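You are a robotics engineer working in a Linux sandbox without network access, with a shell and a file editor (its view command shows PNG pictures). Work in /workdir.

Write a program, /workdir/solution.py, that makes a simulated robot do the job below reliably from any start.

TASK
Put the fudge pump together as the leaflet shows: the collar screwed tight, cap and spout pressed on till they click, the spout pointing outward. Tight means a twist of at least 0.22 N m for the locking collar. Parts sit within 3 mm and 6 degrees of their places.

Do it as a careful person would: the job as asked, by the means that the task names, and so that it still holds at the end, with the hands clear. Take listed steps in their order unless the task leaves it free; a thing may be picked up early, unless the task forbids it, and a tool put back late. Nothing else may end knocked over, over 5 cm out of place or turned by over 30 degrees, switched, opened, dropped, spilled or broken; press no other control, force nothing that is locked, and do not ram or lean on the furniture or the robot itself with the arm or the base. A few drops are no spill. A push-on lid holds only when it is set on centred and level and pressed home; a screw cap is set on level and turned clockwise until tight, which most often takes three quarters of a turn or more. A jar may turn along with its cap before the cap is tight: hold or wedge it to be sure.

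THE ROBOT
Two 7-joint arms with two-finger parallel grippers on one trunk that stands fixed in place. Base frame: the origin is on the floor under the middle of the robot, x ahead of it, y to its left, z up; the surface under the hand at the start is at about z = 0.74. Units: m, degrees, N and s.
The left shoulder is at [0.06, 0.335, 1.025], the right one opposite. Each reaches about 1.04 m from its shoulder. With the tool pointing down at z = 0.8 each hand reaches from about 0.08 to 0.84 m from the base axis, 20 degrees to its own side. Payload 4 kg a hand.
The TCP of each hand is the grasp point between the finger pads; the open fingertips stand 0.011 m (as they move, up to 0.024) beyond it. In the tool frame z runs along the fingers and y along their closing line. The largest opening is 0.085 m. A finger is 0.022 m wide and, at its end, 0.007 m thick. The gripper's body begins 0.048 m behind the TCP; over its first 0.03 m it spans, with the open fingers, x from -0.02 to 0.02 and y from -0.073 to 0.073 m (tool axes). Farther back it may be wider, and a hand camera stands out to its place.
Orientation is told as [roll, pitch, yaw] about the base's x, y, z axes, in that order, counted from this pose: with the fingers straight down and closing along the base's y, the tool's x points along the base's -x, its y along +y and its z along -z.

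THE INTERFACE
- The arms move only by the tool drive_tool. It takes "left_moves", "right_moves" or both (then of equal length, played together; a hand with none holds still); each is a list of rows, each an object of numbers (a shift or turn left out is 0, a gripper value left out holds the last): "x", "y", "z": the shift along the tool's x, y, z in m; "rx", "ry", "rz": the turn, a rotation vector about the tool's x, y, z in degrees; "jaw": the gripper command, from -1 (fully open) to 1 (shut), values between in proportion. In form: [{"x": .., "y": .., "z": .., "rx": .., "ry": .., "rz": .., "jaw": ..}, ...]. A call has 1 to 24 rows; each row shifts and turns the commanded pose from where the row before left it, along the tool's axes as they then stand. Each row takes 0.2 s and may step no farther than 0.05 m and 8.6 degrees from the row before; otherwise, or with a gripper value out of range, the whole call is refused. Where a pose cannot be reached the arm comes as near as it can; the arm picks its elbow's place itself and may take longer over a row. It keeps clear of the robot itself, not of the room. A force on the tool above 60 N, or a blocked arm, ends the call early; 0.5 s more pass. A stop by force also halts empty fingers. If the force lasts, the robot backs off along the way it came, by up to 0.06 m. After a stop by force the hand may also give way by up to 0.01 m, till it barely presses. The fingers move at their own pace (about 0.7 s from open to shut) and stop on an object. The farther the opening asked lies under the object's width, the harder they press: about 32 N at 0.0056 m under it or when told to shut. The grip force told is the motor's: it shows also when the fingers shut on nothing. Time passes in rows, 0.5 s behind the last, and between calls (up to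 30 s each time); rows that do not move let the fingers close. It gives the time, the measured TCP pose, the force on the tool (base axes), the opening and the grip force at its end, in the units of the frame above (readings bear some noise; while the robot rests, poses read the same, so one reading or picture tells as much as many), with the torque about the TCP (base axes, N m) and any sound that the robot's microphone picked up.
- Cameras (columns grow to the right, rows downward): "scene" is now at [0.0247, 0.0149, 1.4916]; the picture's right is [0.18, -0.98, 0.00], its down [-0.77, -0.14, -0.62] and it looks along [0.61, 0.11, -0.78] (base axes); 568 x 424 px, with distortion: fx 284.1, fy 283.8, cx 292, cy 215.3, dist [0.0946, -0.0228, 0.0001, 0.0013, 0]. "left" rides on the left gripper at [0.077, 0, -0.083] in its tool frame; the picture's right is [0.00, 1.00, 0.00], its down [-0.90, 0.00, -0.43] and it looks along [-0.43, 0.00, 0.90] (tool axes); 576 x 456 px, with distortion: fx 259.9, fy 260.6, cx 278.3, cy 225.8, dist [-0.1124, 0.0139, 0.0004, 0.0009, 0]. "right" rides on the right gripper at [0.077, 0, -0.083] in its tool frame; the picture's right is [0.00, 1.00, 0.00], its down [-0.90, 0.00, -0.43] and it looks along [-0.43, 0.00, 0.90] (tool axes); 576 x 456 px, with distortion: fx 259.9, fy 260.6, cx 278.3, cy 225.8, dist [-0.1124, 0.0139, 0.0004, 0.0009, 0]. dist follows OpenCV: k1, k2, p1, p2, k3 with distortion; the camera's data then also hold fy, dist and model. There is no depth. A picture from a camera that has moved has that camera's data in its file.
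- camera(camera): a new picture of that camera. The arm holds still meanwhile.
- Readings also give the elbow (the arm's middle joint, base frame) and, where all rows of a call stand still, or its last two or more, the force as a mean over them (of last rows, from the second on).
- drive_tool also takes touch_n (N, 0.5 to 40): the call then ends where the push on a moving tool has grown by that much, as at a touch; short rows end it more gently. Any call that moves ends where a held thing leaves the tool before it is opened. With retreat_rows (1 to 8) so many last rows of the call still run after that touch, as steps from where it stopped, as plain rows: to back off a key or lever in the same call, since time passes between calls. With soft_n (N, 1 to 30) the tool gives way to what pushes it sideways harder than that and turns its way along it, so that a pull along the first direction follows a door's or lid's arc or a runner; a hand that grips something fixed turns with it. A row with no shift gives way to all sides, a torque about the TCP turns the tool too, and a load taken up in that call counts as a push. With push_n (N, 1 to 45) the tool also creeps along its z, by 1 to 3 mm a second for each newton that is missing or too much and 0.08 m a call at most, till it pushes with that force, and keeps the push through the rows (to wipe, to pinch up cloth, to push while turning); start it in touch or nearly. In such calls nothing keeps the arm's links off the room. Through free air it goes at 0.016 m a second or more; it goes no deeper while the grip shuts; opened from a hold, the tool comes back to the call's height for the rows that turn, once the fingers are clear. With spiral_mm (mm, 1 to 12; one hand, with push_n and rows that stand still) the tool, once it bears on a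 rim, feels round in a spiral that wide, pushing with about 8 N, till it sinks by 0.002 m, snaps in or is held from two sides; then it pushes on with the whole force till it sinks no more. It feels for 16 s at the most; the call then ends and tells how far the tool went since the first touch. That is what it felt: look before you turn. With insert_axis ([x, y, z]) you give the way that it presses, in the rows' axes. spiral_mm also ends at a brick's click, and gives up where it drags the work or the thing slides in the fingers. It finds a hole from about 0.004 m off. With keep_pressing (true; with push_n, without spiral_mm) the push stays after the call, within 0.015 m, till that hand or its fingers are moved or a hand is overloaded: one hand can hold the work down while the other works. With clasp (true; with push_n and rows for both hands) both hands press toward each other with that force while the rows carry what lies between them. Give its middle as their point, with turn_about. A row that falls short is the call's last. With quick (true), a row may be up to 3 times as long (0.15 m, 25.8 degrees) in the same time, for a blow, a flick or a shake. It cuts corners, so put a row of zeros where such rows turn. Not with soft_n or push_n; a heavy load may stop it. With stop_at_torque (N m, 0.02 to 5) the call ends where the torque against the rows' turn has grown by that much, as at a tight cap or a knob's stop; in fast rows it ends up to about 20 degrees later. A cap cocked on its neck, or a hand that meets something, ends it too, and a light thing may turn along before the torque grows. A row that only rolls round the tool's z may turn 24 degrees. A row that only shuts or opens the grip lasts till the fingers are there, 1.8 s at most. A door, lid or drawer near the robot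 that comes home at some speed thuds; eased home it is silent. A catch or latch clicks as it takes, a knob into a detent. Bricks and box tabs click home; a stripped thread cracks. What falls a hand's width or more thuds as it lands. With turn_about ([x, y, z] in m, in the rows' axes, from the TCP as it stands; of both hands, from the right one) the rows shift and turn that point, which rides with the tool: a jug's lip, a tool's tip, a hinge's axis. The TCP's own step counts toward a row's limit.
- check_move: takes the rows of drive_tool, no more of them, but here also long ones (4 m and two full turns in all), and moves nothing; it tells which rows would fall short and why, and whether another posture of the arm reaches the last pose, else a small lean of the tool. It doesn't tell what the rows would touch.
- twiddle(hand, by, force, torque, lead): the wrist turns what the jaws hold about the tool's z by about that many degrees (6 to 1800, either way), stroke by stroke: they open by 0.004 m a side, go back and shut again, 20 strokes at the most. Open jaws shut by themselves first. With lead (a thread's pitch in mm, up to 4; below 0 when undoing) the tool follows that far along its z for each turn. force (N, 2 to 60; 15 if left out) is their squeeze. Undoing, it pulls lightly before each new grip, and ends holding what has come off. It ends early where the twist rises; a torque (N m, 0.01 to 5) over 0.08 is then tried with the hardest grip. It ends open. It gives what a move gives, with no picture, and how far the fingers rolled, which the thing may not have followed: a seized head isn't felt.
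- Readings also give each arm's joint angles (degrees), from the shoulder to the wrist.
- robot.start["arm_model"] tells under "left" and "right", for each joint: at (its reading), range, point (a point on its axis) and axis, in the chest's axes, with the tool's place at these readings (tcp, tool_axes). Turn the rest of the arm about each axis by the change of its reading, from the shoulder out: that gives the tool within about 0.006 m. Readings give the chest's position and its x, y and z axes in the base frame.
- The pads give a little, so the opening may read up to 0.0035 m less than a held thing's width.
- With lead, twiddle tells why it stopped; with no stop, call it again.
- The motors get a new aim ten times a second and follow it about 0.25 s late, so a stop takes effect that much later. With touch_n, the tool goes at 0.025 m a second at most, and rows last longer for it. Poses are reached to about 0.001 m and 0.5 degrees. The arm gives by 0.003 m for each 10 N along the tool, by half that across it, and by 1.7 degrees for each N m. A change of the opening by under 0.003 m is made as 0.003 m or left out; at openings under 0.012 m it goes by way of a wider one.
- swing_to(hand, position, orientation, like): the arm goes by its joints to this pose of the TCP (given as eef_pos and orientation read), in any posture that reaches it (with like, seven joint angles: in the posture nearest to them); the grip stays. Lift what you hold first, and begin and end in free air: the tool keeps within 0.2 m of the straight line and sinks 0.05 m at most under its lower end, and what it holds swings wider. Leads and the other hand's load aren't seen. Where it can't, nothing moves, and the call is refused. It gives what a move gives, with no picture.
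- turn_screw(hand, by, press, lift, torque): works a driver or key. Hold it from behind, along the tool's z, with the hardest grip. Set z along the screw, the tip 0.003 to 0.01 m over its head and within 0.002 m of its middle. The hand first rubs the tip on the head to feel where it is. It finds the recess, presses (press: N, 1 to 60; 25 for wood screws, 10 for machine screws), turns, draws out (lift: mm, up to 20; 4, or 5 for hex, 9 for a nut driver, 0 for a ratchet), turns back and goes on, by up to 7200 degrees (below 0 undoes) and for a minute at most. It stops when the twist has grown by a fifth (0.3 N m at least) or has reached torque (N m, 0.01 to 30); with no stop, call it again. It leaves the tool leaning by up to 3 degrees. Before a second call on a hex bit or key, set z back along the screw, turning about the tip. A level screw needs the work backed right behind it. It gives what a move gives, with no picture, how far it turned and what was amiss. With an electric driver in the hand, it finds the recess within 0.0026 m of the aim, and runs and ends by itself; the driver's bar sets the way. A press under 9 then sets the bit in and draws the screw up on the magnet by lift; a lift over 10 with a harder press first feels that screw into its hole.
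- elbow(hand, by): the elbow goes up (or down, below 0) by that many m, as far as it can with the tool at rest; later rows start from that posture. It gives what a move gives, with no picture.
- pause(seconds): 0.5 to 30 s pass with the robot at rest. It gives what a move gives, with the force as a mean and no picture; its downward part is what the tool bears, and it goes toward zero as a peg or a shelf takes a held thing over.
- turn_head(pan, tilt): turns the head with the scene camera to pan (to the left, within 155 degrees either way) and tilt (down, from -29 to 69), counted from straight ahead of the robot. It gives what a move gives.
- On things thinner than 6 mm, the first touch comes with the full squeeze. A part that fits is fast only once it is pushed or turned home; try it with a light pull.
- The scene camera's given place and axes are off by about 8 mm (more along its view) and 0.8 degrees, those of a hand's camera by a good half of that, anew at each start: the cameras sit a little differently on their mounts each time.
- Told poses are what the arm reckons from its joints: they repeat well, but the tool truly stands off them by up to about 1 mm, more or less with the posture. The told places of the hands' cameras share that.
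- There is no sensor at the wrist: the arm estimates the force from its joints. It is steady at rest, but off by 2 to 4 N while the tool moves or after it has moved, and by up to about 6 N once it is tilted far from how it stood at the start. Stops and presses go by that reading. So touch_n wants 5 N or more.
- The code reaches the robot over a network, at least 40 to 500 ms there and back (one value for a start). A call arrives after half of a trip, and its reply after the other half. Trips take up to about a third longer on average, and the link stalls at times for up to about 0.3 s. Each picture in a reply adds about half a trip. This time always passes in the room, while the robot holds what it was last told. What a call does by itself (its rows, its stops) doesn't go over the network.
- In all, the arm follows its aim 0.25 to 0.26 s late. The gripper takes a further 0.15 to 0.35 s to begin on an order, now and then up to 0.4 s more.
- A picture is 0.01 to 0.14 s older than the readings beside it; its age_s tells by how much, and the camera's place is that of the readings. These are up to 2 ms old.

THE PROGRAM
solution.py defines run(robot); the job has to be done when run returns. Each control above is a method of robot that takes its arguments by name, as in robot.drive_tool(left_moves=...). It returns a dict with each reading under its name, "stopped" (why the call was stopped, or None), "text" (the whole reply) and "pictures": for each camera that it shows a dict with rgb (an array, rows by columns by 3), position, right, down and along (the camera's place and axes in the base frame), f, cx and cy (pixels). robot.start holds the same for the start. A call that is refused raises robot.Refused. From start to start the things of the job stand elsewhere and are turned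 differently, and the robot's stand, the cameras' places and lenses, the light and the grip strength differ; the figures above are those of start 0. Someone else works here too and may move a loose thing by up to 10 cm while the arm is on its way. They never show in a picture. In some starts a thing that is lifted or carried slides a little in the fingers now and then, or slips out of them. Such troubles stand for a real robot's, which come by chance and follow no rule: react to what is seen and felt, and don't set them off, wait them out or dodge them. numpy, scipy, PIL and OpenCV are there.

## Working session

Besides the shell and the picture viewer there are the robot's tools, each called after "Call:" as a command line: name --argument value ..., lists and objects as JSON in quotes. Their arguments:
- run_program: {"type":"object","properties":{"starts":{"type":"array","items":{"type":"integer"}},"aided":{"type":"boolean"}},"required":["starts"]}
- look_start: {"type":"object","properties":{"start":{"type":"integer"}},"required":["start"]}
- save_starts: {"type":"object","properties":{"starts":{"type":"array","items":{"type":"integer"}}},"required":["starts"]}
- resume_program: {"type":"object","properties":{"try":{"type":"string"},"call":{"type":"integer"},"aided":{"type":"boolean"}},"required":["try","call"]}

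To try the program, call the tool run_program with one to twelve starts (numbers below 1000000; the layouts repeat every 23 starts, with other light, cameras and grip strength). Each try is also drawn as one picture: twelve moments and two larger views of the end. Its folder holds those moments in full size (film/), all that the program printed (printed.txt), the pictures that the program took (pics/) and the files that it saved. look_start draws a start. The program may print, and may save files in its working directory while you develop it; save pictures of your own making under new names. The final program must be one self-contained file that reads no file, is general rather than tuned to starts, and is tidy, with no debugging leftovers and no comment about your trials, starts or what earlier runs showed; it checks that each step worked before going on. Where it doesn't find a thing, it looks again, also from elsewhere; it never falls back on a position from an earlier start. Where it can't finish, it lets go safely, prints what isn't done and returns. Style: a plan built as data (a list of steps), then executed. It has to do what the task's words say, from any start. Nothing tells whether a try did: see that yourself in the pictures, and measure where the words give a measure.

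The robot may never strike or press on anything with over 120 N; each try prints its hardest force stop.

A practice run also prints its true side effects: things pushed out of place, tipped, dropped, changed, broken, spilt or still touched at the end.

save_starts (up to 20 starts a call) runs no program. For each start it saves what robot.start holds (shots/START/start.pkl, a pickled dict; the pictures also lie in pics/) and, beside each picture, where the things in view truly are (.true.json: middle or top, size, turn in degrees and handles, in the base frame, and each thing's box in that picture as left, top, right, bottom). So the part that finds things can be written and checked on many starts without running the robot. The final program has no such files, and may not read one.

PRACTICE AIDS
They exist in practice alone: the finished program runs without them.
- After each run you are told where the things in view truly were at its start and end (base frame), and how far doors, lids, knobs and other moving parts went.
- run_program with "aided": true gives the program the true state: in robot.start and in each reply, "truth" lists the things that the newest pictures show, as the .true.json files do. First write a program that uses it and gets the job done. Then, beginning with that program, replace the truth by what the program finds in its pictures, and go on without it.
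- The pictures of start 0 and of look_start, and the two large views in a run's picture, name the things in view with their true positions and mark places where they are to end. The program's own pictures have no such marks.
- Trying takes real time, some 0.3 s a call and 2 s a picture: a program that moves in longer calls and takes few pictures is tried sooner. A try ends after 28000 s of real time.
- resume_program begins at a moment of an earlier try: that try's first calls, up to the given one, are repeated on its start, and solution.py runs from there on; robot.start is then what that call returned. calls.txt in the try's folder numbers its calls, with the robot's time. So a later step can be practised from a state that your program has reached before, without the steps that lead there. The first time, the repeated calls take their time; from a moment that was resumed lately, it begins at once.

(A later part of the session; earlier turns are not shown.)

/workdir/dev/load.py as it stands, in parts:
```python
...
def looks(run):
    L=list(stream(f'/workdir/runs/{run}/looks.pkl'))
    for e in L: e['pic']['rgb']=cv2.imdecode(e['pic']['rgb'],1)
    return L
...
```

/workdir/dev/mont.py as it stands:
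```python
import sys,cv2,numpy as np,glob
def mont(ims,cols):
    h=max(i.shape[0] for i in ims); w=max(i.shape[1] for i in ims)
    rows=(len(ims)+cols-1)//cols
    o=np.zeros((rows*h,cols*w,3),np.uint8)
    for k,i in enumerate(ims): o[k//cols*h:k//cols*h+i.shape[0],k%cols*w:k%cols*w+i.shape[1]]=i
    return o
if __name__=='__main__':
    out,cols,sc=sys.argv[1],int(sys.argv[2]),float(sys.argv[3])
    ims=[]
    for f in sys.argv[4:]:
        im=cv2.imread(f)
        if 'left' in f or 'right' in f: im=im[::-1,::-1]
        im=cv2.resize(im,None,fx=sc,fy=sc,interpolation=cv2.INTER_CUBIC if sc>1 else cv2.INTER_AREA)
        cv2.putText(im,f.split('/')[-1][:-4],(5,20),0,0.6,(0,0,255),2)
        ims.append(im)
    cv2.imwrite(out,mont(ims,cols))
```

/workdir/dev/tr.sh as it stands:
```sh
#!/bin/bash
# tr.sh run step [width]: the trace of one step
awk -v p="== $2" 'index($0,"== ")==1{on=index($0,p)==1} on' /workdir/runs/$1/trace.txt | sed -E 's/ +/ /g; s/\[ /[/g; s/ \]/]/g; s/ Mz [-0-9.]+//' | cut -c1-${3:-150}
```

```bash
cd /workdir && dev/tr.sh 030_start4 "put the plunger" 170 | grep -v picture | head -80; echo; cat runs/030_start4/printed.txt
```

```text
== put the plunger in 288
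 290 t497 l swing [602. 73.1 923.8] F [1.2 1.4 0.2] w 85.2 [26 35 1 83 -1 47 1]
 291 t499 l swing [470.4 330.7 924.5] F [0.8 -1.5 0.] w 85.2 [-1 13 2 119 -7 33 19]
 292 t500 l swing [471. 330.8 894.2] F [0. -0.5 2.6] w 85.2 [-2 17 1 121 -8 28 20]
 296 t506 l swing [444.7 193.1 894.4] F [0.8 1.7 0.] w 85.2 [23 17 2 122 5 27 -15]
 300 t511 l swing [418.5 269.3 1009.7] F [0.5 -1.8 0.3] w 85.2 [12 0 3 116 0 49 1]
 searched plunger 3v 0.04 score 0.74 err [0.3 0.5 -0.] tilt 0.0/0 0.4s
 searched plunger 3v 0.28 score 0.74 err [0.3 0.5 -0.] tilt 0.0/0 0.5s
 refit plunger err [0.3 0.6 -0.1] tilt 0.0/0 
 picking plunger aside=False left cost 0.6 swivel 0 w 11.5 lean -0 bearing -13 3.1s
 304 t520 l drive 1 jaw [418.5 269.2 1009.5] F [0.4 -1.7 0.4] w 23.7 
 306 t523 l swing [470.2 259.5 934.3] F [-0.5 0.2 1.6] w 23.7 [9 22 -1 102 0 57 4]
 307 t524 l swing [470.9 259.3 901.7] F [-0.4 0.7 2.] w 23.7 [9 24 -1 105 0 51 4]
 refit plunger err [0.4 0.7 -0.3] tilt 0.0/0 
 311 t529 l drive 2 {'touch_n': 10} [469.8 259.9 871.1] F [0. 0.3 1.1] w 23.7 
 313 t532 l drive 5 {'touch_n': 8} [470.3 260. 846.9] F [0. -0.1 1.8] w 23.7 
 315 t534 l drive 1 jaw [470.5 260. 847.1] F [-0.1 -0.2 2.2] w 11.7 
 317 t537 l drive 4 [470.4 259.8 877.4] F [0.7 -0.8 -0.7] w 11.7 
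 319 t540 l swing [470.5 259.8 986.8] F [0.4 -1.8 -0.6] w 11.7 [9 18 -1 96 0 66 4]
 320 t543 l swing [584.4 183.5 998.9] F [-0.7 -0.4 -0.6] w 11.7 [14 34 -3 67 1 78 38]
 321 t546 l swing [653.9 95.8 985.7] F [-0.5 0.4 -0.1] w 11.7 [21 50 -2 40 1 90 73]
 322 t547 l swing [653.8 95.9 971.4] F [-0.4 0. 1.2] w 11.7 [21 50 -2 42 1 88 72]
 sight_load plunger err [-0.1 -1.2 28.5] tilt 2.1/0 like 0.27 held [4. -0.1 100.1] -1.9 
 326 t551 l drive 3 [649.6 50.8 964.9] F [-0.3 2.1 0.9] w 11.7 
 sight_load plunger err [-0.5 -10.3 26.2] tilt 22.1/23 like 0.36 held [-28.5 -0.1 95.6] 20.1 
 330 t556 l drive 4 [650.9 56.9 959.9] F [0. 0. 0.7] w 11.7 
 332 t558 l drive 1 [650.8 56.8 959.] F [0. -1.7 0.4] w 11.7 
 334 t561 l drive 1 [650.1 56.5 959.9] F [0.7 -0.9 0.3] w 11.7 
 336 t564 l drive 1 [650.6 55.7 959.1] F [0.2 -0.9 1.4] w 11.7 
 338 t569 l drive 18 {'touch_n': 7} [651. 58. 910.7] F [1. 1. 0.3] w 11.7 stopped in row 18 (left): TOUCH 
 above -0.1 
 above -0.1 
 340 t572 l drive 1 jaw [651.1 58.1 911.4] F [1.4 -0.1 0.6] w 23.7 
 342 t575 l drive 5 [652.1 73.6 953.8] F [1. -1.7 0.1] w 23.7 
 344 t577 l swing [652.3 73.1 997.9] F [0.2 -0.4 0.2] w 23.7 [10 47 -10 48 -12 81 79]
 345 t582 l swing [602.4 73.7 996.6] F [1.6 -1.4 -0.7] w 23.7 [26 31 1 76 -1 58 2]
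 346 t585 l swing [602.6 73.6 895.2] F [-0.9 -1.7 1.7] w 23.7 [26 37 1 85 -1 43 2]
 348 t588 l drive 1 jaw [602.6 73.7 895.] F [-0.9 -1.7 1.6] w 85.2 
 352 t593 l swing [572.4 10.6 1010.5] F [0.8 0.7 -0.8] w 85.2 [33 31 0 73 2 61 -8]
 356 t597 l swing [633. 136.8 1010.3] F [0.4 -2.1 0.2] w 85.2 [16 32 -2 72 -2 62 9]
 sight_seat plunger score 0.14 None 
 SETBACK the plunger is not seen in its place
 361 t604 l swing [603. 73.7 895.4] F [1.3 -0.1 0.8] w 85.2 [25 37 0 85 0 43 0]
 365 t608 l swing [603.1 73.9 925.] F [-0.2 -1.9 0.3] w 85.2 [25 35 -1 82 0 48 0]
 366 t610 l swing [608.5 -7.4 1010.] F [2. 0.7 -0.5] w 85.2 [33 37 0 62 2 66 -7]
 370 t614 l swing [668.9 119. 970.1] F [-0.3 -1.8 1.] w 85.2 [17 39 -1 67 -1 60 8]
 sight_seat plunger score 0.08 None 
 374 t620 l swing [550. 100.6 895.] F [2. -1.2 1.] w 85.2 [24 30 -1 98 1 37 0]
 375 t621 l swing [604.2 75.1 894.4] F [-1.4 0.1 0.5] w 85.2 [24 37 -1 84 0 43 0]
 379 t626 l swing [574.3 11.4 1010.7] F [1.1 0.1 0.5] w 85.2 [33 32 0 72 2 62 -8]
 383 t631 l swing [634.7 138.5 1010.] F [0. -1.8 0.1] w 85.2 [16 32 -1 72 -2 62 9]
 searched plunger 3v 0.04 score 0.00 None 0.0s
 searched plunger 3v 0.28 score 0.52 err [2.9 2. -0.6] tilt 95.5/96 0.6s
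 refit plunger err [3.7 1.9 0.1] tilt 94.4/96 
 387 t636 l swing [659.2 147.6 894.9] F [0.2 0. 1.] w 85.2 [16 40 0 79 0 46 1]
 391 t640 l swing [660. 147.4 925.8] F [0.5 -0.7 -0.8] w 85.2 [16 38 0 76 0 50 1]
 392 t643 l swing [634.1 173.2 912.9] F [0.9 -0.6 0.1] w 85.2 [10 34 -16 94 34 37 -35]
 393 t646 l swing [578. 100. 926.] F [1.8 0.3 0.8] w 85.2 [2 29 -34 111 72 23 -74]
 394 t648 l swing [578.8 99.6 882.8] F [0.1 0.2 1.5] w 85.2 [3 34 -34 114 91 23 -92]
 398 t654 l swing [579.4 99.5 957.] F [1.1 0.3 -1.4] w 85.2 [3 25 -32 109 57 24 -59]
 399 t656 l swing [560.6 152.6 915.6] F [1.1 -0.3 1.2] w 85.2 [10 25 -15 109 27 24 -28]
 400 t658 l swing [554. 182.8 901.7] F [-0.6 -2. 0.5] w 85.2 [17 25 0 109 1 25 0]
 401 t661 l swing [574.3 203.7 914.6] F [-0.3 -0.7 0.] w 85.2 [23 24 16 109 -26 25 28]
 402 t663 l swing [620.2 233.8 956.5] F [-0.5 -2. -0.2] w 85.2 [30 23 32 110 -56 25 61]
 403 t665 l swing [620.6 233.5 918.1] F [1.8 -1.6 1.9] w 85.2 [29 28 32 113 -73 23 77]
 searched plunger 3v 0.04 score 0.55 err [1.7 1.4 1.1] tilt 95.2/96 0.5s
 searched plunger 3v 0.28 score 0.55 err [1.7 1.4 1.1] tilt 95.2/96 0.8s
 refit plunger err [1.8 1.5 0.9] tilt 94.8/96 
 picking plunger aside=False left cost 6.4 swivel 0 w 11.5 lean -90 bearing -89 0.5s
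 407 t672 l drive 1 jaw [620.5 233.4 918.2] F [1.8 -1.7 1.9] w 23.7 
 409 t676 l swing [644.2 147.4 904.2] F [0.6 -1. 1.6] w 23.7 [18 38 16 86 -39 47 80]
 410 t678 l swing [668.9 226.7 905.8] F [-0.6 -1.7 0.6] w 23.7 [7 48 -1 59 -4 72 83]
 411 t680 l swing [669.1 226.2 821.3] F [0.1 -0.8 1.8] w 23.7 [7 53 -1 65 -4 61 83]
 refit plunger err [1.4 1.3 0.1] tilt 95.8/96 
 415 t685 l drive 2 {'touch_n': 10} [669.1 224.1 790.5] F [-0.3 -1.3 1.] w 23.7 
 417 t688 l drive 6 {'touch_n': 8} [668. 221.5 765.1] F [-0.1 -0.1 2.6] w 23.7 
 419 t690 l drive 1 jaw [668.1 221.6 765.7] F [-0.2 -0.4 2.7] w 11.7 
 421 t693 l drive 4 [667.8 221.6 796.1] F [0.8 -1.6 -1.3] w 11.7 
 423 t696 l swing [668.3 221.5 943.6] F [-0.3 0.9 -1.1] w 11.7 [6 47 -3 55 -4 78 81]
 424 t699 l swing [581.5 143.4 916.] F [1. 0.5 1.4] w 11.7 [1 48 -4 68 -28 79 54]

put the plunger in: the plunger is not seen in its place
put the first ring on: the first ring has slipped out of the fingers
put the second ring on: the fingers did not shut on the second ring as they should
The pump is put together.
```

```bash
cd /workdir && dev/tr.sh 030_start3001 "put the spring" 170 | grep -v "picture\| swing" | head -120; echo; cat runs/030_start3001/printed.txt; ls runs/030_start3001
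```

```text
== put the spring in 185
 searched spring 3v 0.04 score 0.58 err [0.7 0.2 0.] tilt 0.0/0 0.4s
 searched spring 3v 0.28 score 0.58 err [0.7 0.2 0.] tilt 0.0/0 0.4s
 refit spring err [0.2 0.3 -0.1] tilt 0.0/0 
 picking spring aside=False left cost 1.2 swivel 0 w 33.1 lean 35 bearing -114 2.1s
 203 t350 l drive 1 jaw [407. 148.6 1009.6] F [0.8 -0.5 -0.5] w 45.1 
 gone spring 
 SETBACK something has been moved
 215 t378 l drive 1 jaw [439.8 130.3 894.7] F [0. 0.7 -0.1] w 85.1 
 searched spring 3v 0.04 score 0.00 None 0.0s
 searched spring 3v 0.28 score 0.53 err [1. -0.4 0.] tilt 0.0/0 0.4s
 refit spring err [0.5 -0. -0.] tilt 0.0/0 
 searched spring 3v 0.04 score 0.61 err [-0. -0.2 0.] tilt 0.0/0 0.8s
 searched spring 3v 0.28 score 0.61 err [-0. -0.2 0.] tilt 0.0/0 0.8s
 refit spring err [0. -0. -0.1] tilt 0.0/0 
 picking spring aside=False left cost 1.2 swivel 0 w 33.1 lean 35 bearing -76 3.2s
 239 t413 l drive 1 jaw [492.5 179. 1010.1] F [0.6 0.3 0.] w 45.1 
 refit spring err [-0.6 -0.5 -0.1] tilt 0.0/0 
 247 t429 l drive 2 {'touch_n': 10} [498.4 195.8 815.1] F [-0.3 0.9 -1.1] w 45.1 
 249 t432 l drive 1 {'touch_n': 10} [498.2 194.6 815.2] F [0.7 -0.2 -0.7] w 45.1 
 251 t435 l drive 5 {'touch_n': 8} [501.9 181.1 795.5] F [-0.6 -0.1 -0.9] w 45.1 
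 253 t437 l drive 1 jaw [501.9 181.4 795.9] F [-0.8 0.1 -0.6] w 32.9 
 255 t440 l drive 3 [501.6 181.4 825.1] F [0.2 0.4 -0.4] w 32.9 
 sight_load spring err [-142.6 162.5 -133.1] tilt 0.0/0 like 0.00 held [-26.3 -0. 49.9] 35.0 
 263 t452 l drive 4 [648.7 -20.4 924.1] F [1. -0.8 1.1] w 0.0 stopped in row 3 (left): the held thing left the tool thud 
 SETBACK the hand was stopped on its way
 266 t455 l drive 1 jaw [648.4 -20.1 924.] F [0.7 -0.6 0.5] w 11.9 
 268 t458 l drive 5 [646.6 5.9 961.4] F [1.2 -0.8 -1.3] w 11.9 
 sight_seat spring score 0.21 None 
 searched spring 3v 0.04 score 0.26 err [15.9 -53.9 11.5] tilt 69.8/90 0.4s
 searched spring 3v 0.28 score 0.50 err [0.4 -0.4 -0.2] tilt 90.0/90 1.2s
 refit spring err [-2.4 2.7 -9.5] tilt 96.5/90 
 searched spring 3v 0.04 score 0.54 err [3.1 8.2 -0.2] tilt 90.0/90 0.3s
 searched spring 3v 0.28 score 0.54 err [3.1 8.2 -0.2] tilt 90.0/90 0.9s
 refit spring err [2.8 8. -4.5] tilt 85.4/90 
 picking spring aside=True left cost 7.6 swivel 0 w 33.1 lean 45 bearing 91 2.6s
 305 t523 l drive 1 jaw [360.1 468.7 1020.2] F [-0.8 -0.7 -0.7] w 44.8 
 refit spring err [1.1 1.4 0.3] tilt 87.8/90 
 316 t547 l drive 2 {'touch_n': 10} [626.8 82.2 792.6] F [1.5 0.1 -0.2] w 44.8 
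 318 t550 l drive 6 {'touch_n': 8} [628.4 65.2 773.3] F [1.6 -0.2 0.2] w 44.8 
 320 t553 l drive 1 jaw [628.6 65.5 774.] F [0.7 -1.8 1.7] w 32.9 
 322 t556 l drive 4 [628.5 65.8 804.] F [0.7 -1.4 -0.2] w 32.9 
 sight_load spring err [167.1 57.4 -46.7] tilt 87.8/1 like 0.07 held [-27. 0. 49.6] 44.7 
 330 t578 l drive 4 [466.6 -63.9 833.5] F [1.7 -0.7 0.5] w 32.5 
 332 t583 l drive 15 {'touch_n': 7} [466.9 -65.5 795.6] F [2.5 -0.9 -0.3] w 32.5 stopped in row 15 (left): TOUCH 
 334 t586 l drive 1 jaw [466.8 -64.3 795.7] F [1.9 -0.5 0.4] w 45.5 
 336 t588 l drive 5 [466.9 -32.8 827.2] F [1.3 -0.5 0.4] w 45.5 
 searched spring 3v 0.04 score 0.62 err [0.2 -0.3 0.] tilt 0.0/0 0.4s
 searched spring 3v 0.28 score 0.62 err [0.2 -0.3 0.] tilt 0.0/0 1.1s
 refit spring err [-0.9 0. 0.] tilt 0.0/0 
 picking spring aside=False right cost 1.5 swivel 0 w 33.1 lean 35 bearing -81 2.4s
 355 t623 r drive 1 jaw [458.8 -167.4 1009.5] F [-0.7 2.1 1.8] w 45.1 
 refit spring err [-0.7 -1.7 -0.] tilt 0.0/0 
 362 t639 r drive 2 {'touch_n': 10} [462.6 -65.5 815.5] F [-0.3 0.8 0.5] w 45.1 
 364 t642 r drive 6 {'touch_n': 8} [465. -79.7 794.8] F [-0.4 1.3 1.1] w 45.1 
 366 t645 r drive 1 jaw [465. -78.9 794.9] F [-0.8 -0.1 0.8] w 33.3 
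 368 t648 r drive 3 [464.9 -78.4 825.] F [-0.6 0.1 -1.5] w 33.3 
 SETBACK the arm was stopped on its way: stopped (right): the held thing left the tool
 377 t669 r drive 1 jaw [514.4 -8.7 895.3] F [1.2 0.3 1.2] w 85.1 
 searched spring 3v 0.04 score 0.11 err [188.5 -12. -0.2] tilt 90.0/90 0.4s
 searched spring 3v 0.28 score 0.38 err [300.4 -39.3 -0.2] tilt 90.0/90 1.3s
 395 t698 l drive 1 jaw [389. 160.4 930.1] F [-1.2 0.5 0.7] w 85.1 
 searched spring 12v 0.59 score 0.45 err [1.3 -0.2 -0.2] tilt 90.0/90 2.7s
 refit spring err [1.3 0.5 -1.1] tilt 86.1/90 
 searched spring 3v 0.04 score 0.45 err [14.6 1.1 8.] tilt 0.0/90 0.4s
 searched spring 3v 0.28 score 0.45 err [14.6 1.1 8.] tilt 0.0/90 1.0s
 refit spring err [14.9 1.2 8.] tilt 0.0/90 
 picking spring aside=False right cost 1.3 swivel 0 w 33.1 lean 35 bearing 129 2.0s
 459 t789 r drive 1 jaw [416.2 -140.3 1010.] F [0.4 0.7 -1.4] w 45.1 
 refit spring err [14.4 1. 8.] tilt 0.0/90 
 466 t804 r drive 2 {'touch_n': 10} [408.6 -93.6 815.6] F [1.2 -2. 2.3] w 45.1 
 468 t807 r drive 6 {'touch_n': 8} [400.3 -81.8 795.4] F [0.2 -0.3 1.7] w 45.1 
 470 t810 r drive 1 jaw [400.5 -82.2 795.2] F [-1.7 -1.4 1.1] w 0.0 
 SETBACK the fingers did not shut on the spring as they should
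 506 t867 r drive 1 jaw [381.7 -100. 929.7] F [0.2 -0.4 0.3] w 85.1 
 searched spring 12v 0.59 score 0.46 err [1.3 0.8 -0.2] tilt 90.0/90 2.9s
 refit spring err [-1. -0. -1.7] tilt 92.0/90 
 searched spring 3v 0.04 score 0.45 err [7.6 -0.6 -0.2] tilt 90.0/90 0.4s
 searched spring 3v 0.28 score 0.45 err [7.6 -0.6 -0.2] tilt 90.0/90 1.1s
 refit spring err [3.4 1.2 -11.9] tilt 83.4/90 
 picking spring aside=True right cost 7.7 swivel -35 w 33.1 lean 82 bearing -166 2.5s
 542 t921 r drive 1 jaw [306.3 -5.5 930.1] F [0.9 0.4 2.1] w 45.1 
 refit spring err [4. 0.8 -10.6] tilt 83.3/90 
 549 t938 r drive 2 {'touch_n': 10} [347.1 -50.4 789.2] F [-0.3 -1.2 1.9] w 45.1 
 551 t941 r drive 5 {'touch_n': 8} [348.2 -50. 765.] F [-0.5 0.3 1.4] w 45.1 
 553 t944 r drive 1 jaw [348.4 -49.8 765.4] F [0.8 -0.1 1.6] w 33.3 
 555 t946 r drive 3 [348.1 -50.4 795.6] F [-0.1 1. -0.3] w 33.3 
 SETBACK the arm was stopped on its way: stopped (right): the held thing left the tool
 558 t951 r pause [351.9 -51.5 914.3] F [0.4 0. 0.1] w 0.0 thud 
 561 t961 r drive 1 jaw [333.4 -83.3 930.] F [0. 0.7 0.4] w 85.1 
 searched spring 3v 0.04 score 0.01 err [180. -21.8 703.] tilt 0.0/90 0.3s
 searched spring 3v 0.28 score 0.18 err [38.7 -0. 703.7] tilt 8.4/90 1.0s
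 searched spring 12v 0.59 score 0.27 err [492.3 -49.3 693.9] tilt 91.4/90 2.0s
 SETBACK the spring is not to be seen

put the spring in: something has been moved
put the spring in: the hand was stopped on its way
put the spring in: the arm was stopped on its way: stopped (right): the held thing left the tool
put the spring in: the fingers did not shut on the spring as they should
put the spring in: the arm was stopped on its way: stopped (right): the held thing left the tool
put the spring in: the spring is not to be seen
Not done: put the spring in; put the plunger in; make room round the pump; put the cover on; screw the collar on tight; put the first ring on; put the second ring on; press the cap on; press the spout on, pointing outward
calls.txt
film
film.png
looks.pkl
pics
printed.txt
solution.py
states.pkl
trace.txt
```

```bash
cd /workdir && cat dev/load.py | head -30; ls runs/030_start4/pics | awk 'NR>0' | tr '\n' ' ' | cut -c1-1500; echo; for r in runs/030_start* runs/029_start*; do echo $r $(dev/tr.sh $(basename $r) "put the plunger" | grep -m1 above); done; sed -n '322,342p' runs/030_start4/calls.txt | cut -c1-400
```

```text
import glob,pickle,time,sys
for f in sorted(glob.glob('/workdir/src/*.py')): exec(compile(open(f).read(),f,'exec'))
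np.set_printoptions(precision=2,suppress=True,linewidth=200)
sys.path.insert(0,'/workdir/dev')
from mont import mont
def rpy2R(o): return Rotation.from_euler('xyz',o,degrees=True).as_matrix()@np.diag([-1.,1,-1])
def logviews(run,start,mode='eef'):
    L=[e for e in pickle.load(open(f'/workdir/runs/{run}/log.pkl','rb')) if e[1]!='scene']
    M={}
    for h in('left','right'):
        ps=[e[2] for e in L if e[1]==h and e[4][h+'_gripper_width']>.0845]
        if len(ps)<3: ps=[pickle.load(open(f'/workdir/shots/{start}/start.pkl','rb'))['pictures'][h]]
        M[h]=calibrated_mount(ps[:8])
    out=[]
    for n,c,p,t,r in L:
        T=frame(rpy2R(r[c+'_orientation']),r[c+'_eef_pos']) if mode=='eef' else frame(np.c_[p['right'],p['down'],p['along']],p['position'])@inverse(MOUNT)
        v=View(p,T,M[c],r[c+'_gripper_width']); v.rgb=p['rgb']; v.truth=t or []; v.side=c; v.w=r[c+'_gripper_width']; out.append(v)
    return out,M
def draw(v,items,X0=None,half=.05,size=420,mask=False):
    im=np.ascontiguousarray(v.rgb[...,::-1]).copy()
    if mask: im[~v.free]=im[~v.free]*.7+np.array([60,0,60])
    if X0 is None: c=v.rgb.shape[1]/2+.5j*v.rgb.shape[0]; s=size/v.rgb.shape[1]; wh=(size,int(v.rgb.shape[0]*s))
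    else:
        l=carry(inverse(v.pose),np.array([X0])); c=v.lens.pixels(l)[0]; s=size/2/(half/l[0,2]*260); wh=(size,size)
    o=wh[0]/2+.5j*wh[1]
    im=cv2.warpAffine(im,np.array([[-s,0,o.real+s*c.real],[0,-s,o.imag+s*c.imag]]),wh,flags=cv2.INTER_CUBIC)
    for sh,pose in items:
        rel=inverse(v.pose)@pose; P,_=sh.outline(inverse(rel)[:3,3]); q=v.lens.pixels(carry(rel,P)); q=q[v.at(~v.hand,q)]
        for u in o-s*(q-c): cv2.circle(im,(int(u.real*8),int(u.imag*8)),9,(0,0,255),-1,cv2.LINE_AA,3)
    return im
000_left.json 000_left.png 000_right.json 000_right.png 000_scene.json 000_scene.png 011_left.json 011_left.png 016_left.json 016_left.png 021_left.json 021_left.png 026_left.json 026_left.png 030_left.json 030_left.png 035_left.json 035_left.png 044_right.json 044_right.png 049_right.json 049_right.png 054_right.json 054_right.png 059_right.json 059_right.png 063_right.json 063_right.png 068_right.json 068_right.png 074_right.json 074_right.png 079_right.json 079_right.png 084_right.json 084_right.png 097_left.json 097_left.png 1002_left.json 1002_left.png 1010_left.json 1010_left.png 1029_left.json 1029_left.png 1033_left.json 1033_left.png 1037_left.json 1037_left.png 1042_left.json 1042_left.png 1046_left.json 1046_left.png 1050_left.json 1050_left.png 1059_right.json 1059_right.png 1063_right.json 1063_right.png 1067_right.json 1067_right.png 1071_right.json 1071_right.png 1075_right.json 1075_right.png 1080_right.json 1080_right.png 1084_right.json 1084_right.png 1088_right.json 1088_right.png 1092_right.json 1092_right.png 1099_right.json 1099_right.png 1117_right.json 1117_right.png 1121_right.json 1121_right.png 1144_left.json 1144_left.png 1148_left.json 1148_left.png 114_left.json 114_left.png 1152_left.json 1152_left.png 1157_left.json 1157_left.png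 1161_left.json 1161_left.png 1168_left.json 1168_left.png 1180_right.json 1180_right.png 1195_right.json 1195_right.png 1203_right.json 1203_right.png 1227_left.json 1227_left.png 1232_left.json 1232_left.png 1236_left

runs/030_start2990 above -0.0
runs/030_start2991 above 1.0
runs/030_start2992 above 0.2
runs/030_start2993 above -0.1
runs/030_start2995 above -0.0
runs/030_start2996 above 0.0
runs/030_start2997 above 0.0
runs/030_start2998 above 36.1
runs/030_start2999 above 0.2
runs/030_start3000 above 38.8
runs/030_start3001
runs/030_start4 above -0.1
runs/029_start1009 above -0.0
runs/029_start1031 above -0.3
runs/029_start1049 above 0.2
runs/029_start1051 above 0.5
runs/029_start1052 above 0.1
runs/029_start16 above 40.4
runs/029_start4
322 546.7 s swing_to
323 547.9 s pause
324 549.1 s pause
325 549.3 s camera
326 551.0 s drive_tool
327 552.2 s pause
328 553.4 s pause
329 553.6 s camera
330 555.6 s drive_tool
331 556.8 s pause
332 558.5 s drive_tool
333 559.7 s pause
334 561.4 s drive_tool
335 562.6 s pause
336 563.5 s drive_tool
337 564.7 s pause
338 569.3 s drive_tool
339 570.5 s pause
340 571.8 s drive_tool
341 573.0 s pause
342 574.8 s drive_tool
```

```bash
cd /workdir && cat dev/mont.py; python - <<'E'
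import sys; sys.path.insert(0,'dev')
import cv2, numpy as np
ims=[cv2.imread(f'runs/030_start4/pics/{n}_left.png')[::-1,::-1] for n in (325,329,351,355)]
cv2.imwrite('pics/v.png',np.vstack([np.hstack(ims[:2]),np.hstack(ims[2:])]))
E
```

```text
import sys,cv2,numpy as np,glob
def mont(ims,cols):
    h=max(i.shape[0] for i in ims); w=max(i.shape[1] for i in ims)
    rows=(len(ims)+cols-1)//cols
    o=np.zeros((rows*h,cols*w,3),np.uint8)
    for k,i in enumerate(ims): o[k//cols*h:k//cols*h+i.shape[0],k%cols*w:k%cols*w+i.shape[1]]=i
    return o
if __name__=='__main__':
    out,cols,sc=sys.argv[1],int(sys.argv[2]),float(sys.argv[3])
    ims=[]
    for f in sys.argv[4:]:
        im=cv2.imread(f)
        if 'left' in f or 'right' in f: im=im[::-1,::-1]
        im=cv2.resize(im,None,fx=sc,fy=sc,interpolation=cv2.INTER_CUBIC if sc>1 else cv2.INTER_AREA)
        cv2.putText(im,f.split('/')[-1][:-4],(5,20),0,0.6,(0,0,255),2)
        ims.append(im)
    cv2.imwrite(out,mont(ims,cols))[ WARN:0@0.010] global loadsave.cpp:275 findDecoder imread_('runs/030_start4/pics/325_left.png'): can't open/read file: check file path/integrity
Traceback (most recent call last):
  File "<stdin>", line 3, in <module>
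TypeError: 'NoneType' object is not subscriptable
```

```bash
cd /workdir && ls runs/030_start4/pics | grep png | grep -E '^3[2-6]' | tr '\n' ' '; f=$(ls runs/030_start4/pics/*.png | grep -E '/3[2-5][0-9]_' | head -4); python dev/mont.py pics/v.png 2 1 $f
```

```text
326_left.png 333_left.png 337_left.png 341_left.png 349_left.png 365_left.png 369_left.png 
```

```bash
cd /workdir && cat > dev/lk.py <<'E'
# lk.py run n1 n2 ... : the looks with these call numbers, as one picture
import sys,pickle,cv2,numpy as np
sys.path.insert(0,'/workdir/dev')
from mont import mont
def stream(f):
    with open(f,'rb') as h:
        while True:
            try: yield pickle.load(h)
            except EOFError: return
if __name__=='__main__':
    ns=list(map(int,sys.argv[2:])); ims=[]
    for e in stream(f'/workdir/runs/{sys.argv[1]}/looks.pkl'):
        if e['n'] in ns:
            im=np.ascontiguousarray(cv2.imdecode(e['pic']['rgb'],1)[::-1,::-1,::-1]); cv2.putText(im,str(e['n']),(5,20),0,.6,(0,0,255),2); ims.append(im)
            print(e['n'],[(t['name'],t['centre'],t['tilt']) for t in e['truth'] or [] if 'plunger' in t['name'] or 'spring' in t['name']])
    cv2.imwrite('/workdir/pics/v.png',mont(ims,2))
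E
python dev/lk.py 030_start4 325 329 351 355
```

```text
325 [('pump spring', [0.65, 0.049, 0.787], 180), ('pump plunger', [0.654, 0.095, 0.902], 0), ('plunger cap', [0.754, -0.033, 0.757], 0)]
329 [('pump spring', [0.65, 0.049, 0.787], 180), ('pump plunger', [0.651, 0.071, 0.899], 23), ('plunger cap', [0.754, -0.033, 0.757], 0)]
351 [('pump spring', [0.65, 0.049, 0.787], 180), ('pump plunger', [0.668, 0.192, 0.752], 96), ('plunger cap', [0.754, -0.033, 0.757], 0)]
355 [('pump spring', [0.65, 0.049, 0.787], 180), ('pump plunger', [0.668, 0.192, 0.752], 96), ('plunger cap', [0.754, -0.033, 0.757], 0)]
```

View /workdir/pics/v.png

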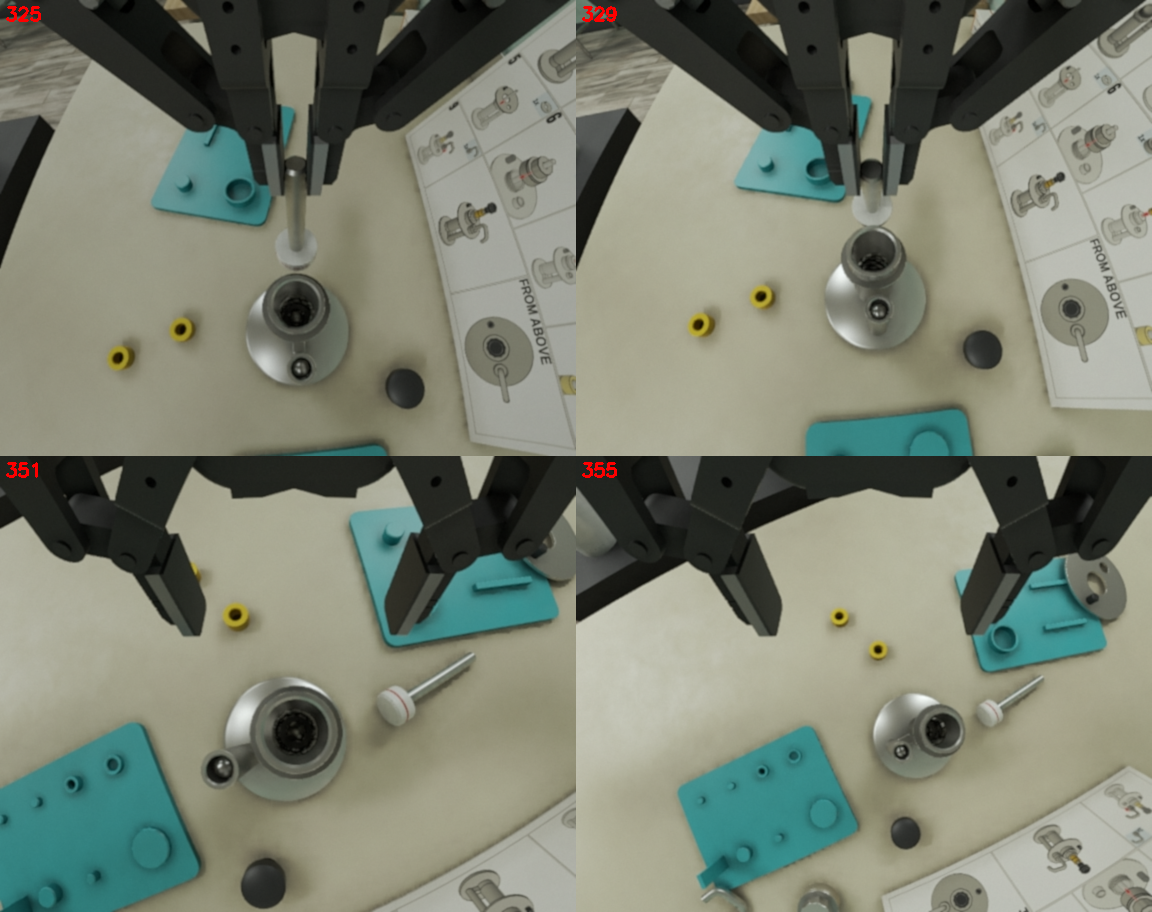

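```bash
cd /workdir && cat > solution.py <<'E'
import cv2, numpy as np
def run(robot):
    def shot(n):
        r=robot.camera(camera='left'); cv2.imwrite(f'{n}.png',r['pictures']['left']['rgb'][::-1,::-1,::-1])
        print(n,r['left_eef_pos'],r['left_orientation'],r['left_contact_force'],[(t['name'],t['centre'],t['tilt']) for t in r.get('truth') or [] if 'plunger' in t['name']])
    shot('a')
    r=robot.camera(camera='scene'); cv2.imwrite('s.png',r['pictures']['scene']['rgb'][...,::-1])
E
```

```text
(no output)
```

Call:
resume_program --try "030_start4" --call 339 --aided true

```text
start 4: the program crashed; ended at 571 s after 1 calls; force stops 0; side effects: fp plunger is still touched; picture: runs/031_start4/film.png
truly, at the start (base frame, m): large valve ball middle [0.476, -0.07, 0.749], turned -161.0 degrees; pump spring middle [0.537, 0.135, 0.756], turned 164.0 degrees; pump plunger middle [0.47, 0.259, 0.807], turned -121.0 degrees; pump cover middle [0.572, 0.446, 0.758], turned 115.0 degrees; portion ring middle [0.519, 0.046, 0.747], turned 64.0 degrees; portion ring middle [0.447, 0.018, 0.747], turned 86.0 degrees; small valve ball middle [0.709, -0.239, 0.755], turned 106.0 degrees; locking collar middle [0.797, -0.181, 0.757], turned 16.0 degrees; plunger cap middle [0.754, -0.033, 0.757], turned 30.0 degrees; pump spout middle [0.755, -0.31, 0.756], turned -160.0 degrees; small drying board middle [0.65, -0.195, 0.772], turned -90.0 degrees; large drying board middle [0.565, 0.303, 0.751], turned -105.0 degrees; pump body middle [0.65, 0.038, 0.798], turned -90.0 degrees
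truly, at the end (base frame, m): large valve ball middle [0.65, 0.05, 0.764], turned 96.0 degrees; pump spring middle [0.65, 0.049, 0.787], turned -43.0 degrees; pump plunger middle [0.654, 0.081, 0.853], turned 163.0 degrees; pump cover middle [0.572, 0.446, 0.758], turned 115.0 degrees; portion ring middle [0.519, 0.046, 0.747], turned 64.0 degrees; portion ring middle [0.447, 0.018, 0.747], turned 86.0 degrees; small valve ball middle [0.65, 0.004, 0.841], turned 17.0 degrees; locking collar middle [0.797, -0.181, 0.757], turned 16.0 degrees; plunger cap middle [0.754, -0.033, 0.757], turned 30.0 degrees; pump spout middle [0.755, -0.31, 0.756], turned -160.0 degrees; pump body middle [0.65, 0.038, 0.798], turned -90.0 degrees; fudge pump leaflet middle [0.935, 0.102, 0.873], turned -94.0 degrees; small drying board middle [0.65, -0.195, 0.772], turned -90.0 degrees; large drying board middle [0.565, 0.303, 0.751], turned -105.0 degrees
Traceback (most recent call last):
  File "solution.py", line 6, in run
    shot('a')
    ~~~~^^^^^
  File "solution.py", line 5, in shot
    print(n,r['left_eef_pos'],r['left_orientation'],r['left_contact_force'],[(t['name'],t['centre'],t['tilt']) for t in r.get('truth') or [] if 'plunger' in t['name']])
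            ~^^^^^^^^^^^^^^^^
KeyError: 'left_eef_pos'
```

```bash
cd /workdir && python - <<'E'
import glob,re
for f in sorted(glob.glob('runs/02[0-9]_*/trace.txt')+glob.glob('runs/030_*/trace.txt')):
    for l in open(f):
        m=re.match(r' sight_load (.*) err \[(.*?)\] tilt ([\d.]+)/([\d.]+)(.*?) like ([-\d.]+)',l)
        if m:
            e=[float(x) for x in m[2].split()]
            d=sum(x*x for x in e)**.5
            if 4<d<90 and 'spout' not in m[1] or 'spout' in m[1] and 7<d<90: print(f.split('/')[1],l.strip()[11:110])
E
for r in runs/030_start* runs/029_start*; do grep -h "left the tool\|slipped" $r/trace.txt | grep SETBACK | sed "s|^|$(basename $r)|"; done | wc -l
```

```text
020_start1 first ball err [  4.4   4.8 -11.2] tilt 0.3/0 like 0.92 held [-6.   0.4 36. ] -0.1
020_start1 first ball err [  9.7   8.1 -20.5] tilt 0.2/0 like 0.98 held [-12.2   1.1  44.8] -0.1
020_start1 second ball err [ -7.1   5.1 -10.6] tilt 0.1/1 like 0.83 held [-8.7  0.3 37.3] -0.1
020_start1 second ball err [ -2.5   2.5 -15.7] tilt 0.3/1 like 1.04 held [-3.7  0.1 42. ] -0.1
020_start1 spring err [-2.7 -1.1 -6.1] tilt 1.7/1 like 0.64 held [-31.2   0.3  52.9] 32.4
020_start1 cap err [-0.9 -2.   3.5] tilt 0.3/10 like 0.64 held [-16.4  -0.1  26.9] 46.1
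020_start19 second ball err [ 3.1  5.9 -9.5] tilt 0.1/3 like 0.76 held [-1.9  0.4 36.4] 0.1
020_start19 second ball err [-2.6 -2.4 -6.8] tilt 0.2/3 like 0.98 held [ 8.   0.7 33.5] 0.2
021_start23 first ball err [ 5.  -0.8 -0.4] tilt 0.0/1 like 1.59 held [ 0.  -0.1 31. ] 11.8
021_start23 plunger err [ 2.2  3.4 -0.9] tilt 4.6/1 like 0.40 held [-44.1   0.1  93.1] 30.0
021_start23 plunger err [ 0.4  4.1 -2.4] tilt 4.2/1 like 0.40 held [-44.1   0.2  94.1] 29.3
021_start27 first ball err [-3.7  6.7 -0. ] tilt 0.2/9 like 1.46 held [11.5 -0.1 26. ] -0.1
021_start30 second ball err [ 4.7  0.5 -1.9] tilt 0.3/160 like 1.61 held [ 3.8 -0.4 31.5] 11.6
021_start39 spring err [-1.2  1.3  4.9] tilt 1.3/177 like 0.60 held [-26.   -0.   50.3] 43.4
021_start39 spring err [-0.5  0.7  5.1] tilt 0.5/177 like 0.66 held [-26.   -0.1  50. ] 43.8
021_start39 plunger err [ 2.8  4.2 -1. ] tilt 5.0/1 like 0.44 held [-42.3   0.1  93. ] 29.2
021_start39 plunger err [ 2.   7.2 -2.8] tilt 1.5/7 like 0.21 held [-39.3  -0.8  94.6] 27.6
021_start39 plunger err [ 2.5  7.8 -2.8] tilt 1.0/8 like 0.49 held [-38.   -0.8  95.4] 26.8
021_start42 spring err [ 0.1 -0.2  6.3] tilt 15.0/11 like 0.66 held [-35.7   0.1  39.5] 49.8
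021_start42 spring err [-1.6 -2.5  6. ] tilt 0.3/4 like 0.63 held [-36.1   0.1  39. ] 50.1
021_start42 plunger err [ 2.3  3.4 -1.3] tilt 4.7/0 like 0.44 held [-44.6   0.1  93.3] 30.3
021_start42 plunger err [ 3.6  2.3 -1.3] tilt 5.1/0 like 0.47 held [-41.9   0.4  95.3] 28.0
021_start44 second ball err [-4.5 -5.5 -0.5] tilt 0.1/1 like 1.58 held [ 7.6  0.  26.6] -0.2
021_start44 cover err [-0.4 -1.5 15.5] tilt 0.9/17 yaw 0.2 like 0.30 held [-56.2  -0.7  20.8] 11.0
021_start44 cover err [-0.1 -1.5 15. ] tilt 0.5/16 yaw 0.1 like 0.28 held [-56.2  -0.8  21. ] 10.6
021_start44 cover err [ 0.2 -0.4  8.1] tilt 0.2/8 yaw 0.6 like 0.33 held [-56.6  -1.1  21. ] 10.6
021_start45 spring err [-3.2  4.1 -0.7] tilt 6.0/6 like 0.64 held [-30.5  -0.1  46. ] 34.6
021_start45 cover err [  2.1 -14.7 -43.7] tilt 4.1/47 yaw 3.1 like 0.13 held [34.2  0.7 62.4] 36.9
024_start51 second ball err [ 2.4  4.6 -0.4] tilt 0.1/8 like 1.17 held [10.9  0.1 29.5] -30.0
024_start51 second ball err [ 2.7  4.7 -0.8] tilt 0.2/8 like 1.15 held [10.6  0.1 29.5] -30.0
024_start52 second ring err [-0.1  1.1 -6.2] tilt 23.0/27 like 0.42 held [-5.6  0.1 28.4] 11.3
024_start52 second ring err [-0.   3.  -4.8] tilt 0.4/4 like 0.39 held [-5.4  0.1 28.2] 11.6
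024_start54 plunger err [-1.7  5.1 -1.5] tilt 0.4/4 like 0.23 held [-84.4  -0.   23.8] 88.1
024_start54 plunger err [-1.5  5.9 -0.8] tilt 0.3/5 like 0.26 held [-84.3  -0.   23.8] 88.1
024_start54 plunger err [-2.   0.3 -6.1] tilt 97.1/100 like 0.34 held [-83.7   0.   22.2] 89.3
028_start1011 collar err [-0.7 -1.2 -5. ] tilt 15.0/20 like 0.44 held [-14.8   0.1  46.2] 20.6
028_start1011 collar err [-1.  -1.9 -4.2] tilt 1.2/5 like 0.47 held [-13.3   0.1  45.7] 19.4
028_start1031 spring err [-2.4 -2.9 -1.4] tilt 1.0/3 like 0.54 held [-30.2  -0.   47.7] 37.6
028_start1051 spring err [-1.9 -4.6 -0.6] tilt 0.5/164 like 0.73 held [-36.    0.1  40.4] 49.6
028_start1051 spring err [ 6.6 -3.1  1.1] tilt 28.5/5 like 0.66 held [-35.1  -0.   37.7] 46.7
028_start1051 spring err [ 5.8 -2.4 -2.3] tilt 1.3/23 like 0.52 held [-35.1  -0.1  38. ] 45.8
028_start1051 spring err [ 6.4  1.6 -2.6] tilt 0.8/25 like 0.55 held [-35.  -0.  38.] 46.4
028_start1051 spring err [ 4.7  2.9 -2.3] tilt 0.6/24 like 0.49 held [-35.5  -0.1  37.4] 47.1
028_start1051 spring err [-3.3  5.3 -2.8] tilt 0.3/27 like 0.49 held [-35.6  -0.1  37.3] 46.9
028_start1051 second ring err [ 0.2 -0.6 -5.4] tilt 31.0/30 like 0.40 held [-3.9  0.  28.9] 4.2
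028_start1051 second ring err [-0.6 -2.8 -4.6] tilt 0.5/1 like 0.18 held [-3.7  0.  29. ] 4.6
028_start1052 second ball err [-1.7  1.2 -5.2] tilt 0.1/9 like 1.32 held [-1.4 -0.  31.8] 12.0
028_start1052 second ball err [ 2.5 -1.2 -6.6] tilt 0.1/9 like 1.64 held [ 3.2 -0.1 33.9] 12.0
029_start1049 first ball err [ 2.9  1.9 -4.4] tilt 0.1/18 like 1.23 held [-0.6 -0.  25.3] -0.1
029_start1049 first ball err [ 3.6  2.4 -3.8] tilt 0.1/18 like 1.18 held [-1.2 -0.  25.2] -0.1
029_start1049 second ball err [-2.5 -4.8 -1.1] tilt 0.3/1 like 1.43 held [ 1.1  0.1 29.1] 12.4
029_start1052 second ball err [-2.  -4.2 -3.1] tilt 0.3/10 like 1.50 held [ 2.2  0.1 30.9] 11.8
029_start4 first ball err [-4.1  9.5 -5.4] tilt 0.1/25 like 0.57 held [10.3 -0.1 29.1] -0.2
029_start4 first ball err [-7.3 16.9 -6.7] tilt 0.2/25 like 1.36 held [18.5 -0.1 30.3] -0.2
030_start2996 second ring err [-0.2  2.2 -7.3] tilt 0.5/153 like 0.42 held [-10.1  -0.   26. ] 34.4
030_start2996 second ring err [ 0.1  2.7 -7.1] tilt 0.4/153 like 0.47 held [-10.2  -0.   26.1] 34.3
030_start2996 second ring err [ 2.4  0.6 -6.9] tilt 0.3/152 like 0.44 held [-10.3  -0.   26.1] 34.1
030_start2996 second ring err [ 1.6  0.8 -7. ] tilt 0.3/152 like 0.45 held [-10.4  -0.   26.2] 34.5
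030_start2996 second ring err [-1.6  1.5 -7.6] tilt 0.3/153 like 0.48 held [-10.5  -0.   26.2] 34.4
030_start4 second ball err [-3.6  5.6 -1.2] tilt 0.2/4 like 1.20 held [10.2 -0.2 27. ] -0.5
030_start4 spring err [ 33.1  -7.9 -62.3] tilt 77.3/167 like -0.01 held [-29.2   0.   47.2] 45.0
030_start4 plunger err [-0.1 -1.2 28.5] tilt 2.1/0 like 0.27 held [  4.   -0.1 100.1] -1.9
030_start4 plunger err [ -0.5 -10.3  26.2] tilt 22.1/23 like 0.36 held [-28.5  -0.1  95.6] 20.1
7
```

```bash
cd /workdir && ls dev; cat dev/q3.py | head -50; cat dev/par.sh; du -sh runs
```

```text
b1.py
b2.py
b3.py
b4.py
b5.py
build.py
c1.py
c2.py
c3.py
c4.py
c5.py
c6.py
crop.py
devtail.py
e1.py
e10.py
e2.py
e3.py
e4.py
e5.py
e6.py
e7.py
e8.py
e9.py
ed.py
grip.pkl
gripcal.py
h1.py
h2.py
h3.py
h4.py
h5.py
kin.py
lib0.py
lib1.py
lint.py
lk.py
load.py
lt.py
m1.py
m2.py
m3.py
meas.py
mem.py
mont.py
n1.py
n2.py
n3.py
p1.py
p2.py
p3.py
par.sh
poses
probe_swing.py
q1.py
q2.py
q3.py
s1.py
s2.py
s3.py
sp1.py
sumr.py
sw1.py
top.py
tq.py
tr.sh
v1.py
exec(open('/workdir/dev/load.py').read())
# pose at the grasp from the three inspection views and the last look
import os
out=[]
for run in sys.argv[1:]:
    L=looks(run)
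    for i in range(3,len(L)):
        es=L[i-3:i+1]; name=next((p[1] for p in PLAN if p[0]==es[3]['step']),None)
        if not name or any(e['load'] for e in es) or es[3]['w']>.07 or any(e['w']<.08 for e in es[:3]) or es[0]['step']!=es[3]['step']: continue
        S=Scene(inventory()); th=S.named[name]
        for t in S.things: t.pose=es[-1]['poses'].get(t.name)
        if th.pose is None or th.pose[2,3]>.82: continue
        V=[mkview(e) for e in es]; T=alltruth(es); e0=err(th,T)
        if e0 is None or np.linalg.norm(e0[:3])>15 and not th.flips: continue
        p=th.pose; M=S.only(V,th); flat=tilt(p)<.3
        sig=FLAT_SIGMAS if flat else (2,2,1.5,3,3,3)
        res=[err(th,T,refined(th.shape,p,M,sig,th.pivot))]
        for k in(1.5,2.5):
            f,s=climbed(th.shape,p[None],M,np.multiply(sig,k)*((1,1,0,0,0,1) if flat else 1),np.repeat([3,1.4,1],3),th.pivot)
            res+=[err(th,T,f[0]),err(th,T,refined(th.shape,f[0],M,sig,th.pivot))]
        out.append((run,name,np.array(res)))
pickle.dump(out,open(f'/tmp/q3_{os.environ.get("PIC","a")}.pkl','wb')); print(len(out))
#!/bin/bash
# par.sh script args... : runs the script on halves of the args in two processes
export OMP_NUM_THREADS=1; s=$1; shift; A=("$@"); n=${#A[@]}; h=$(( (n+1)/2 ))
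PIC=a python $s ${A[@]:0:$h} > /tmp/par1.txt 2>&1 &
PIC=b python $s ${A[@]:$h} > /tmp/par2.txt 2>&1; wait; cat /tmp/par1.txt /tmp/par2.txt
4.4G	runs
```

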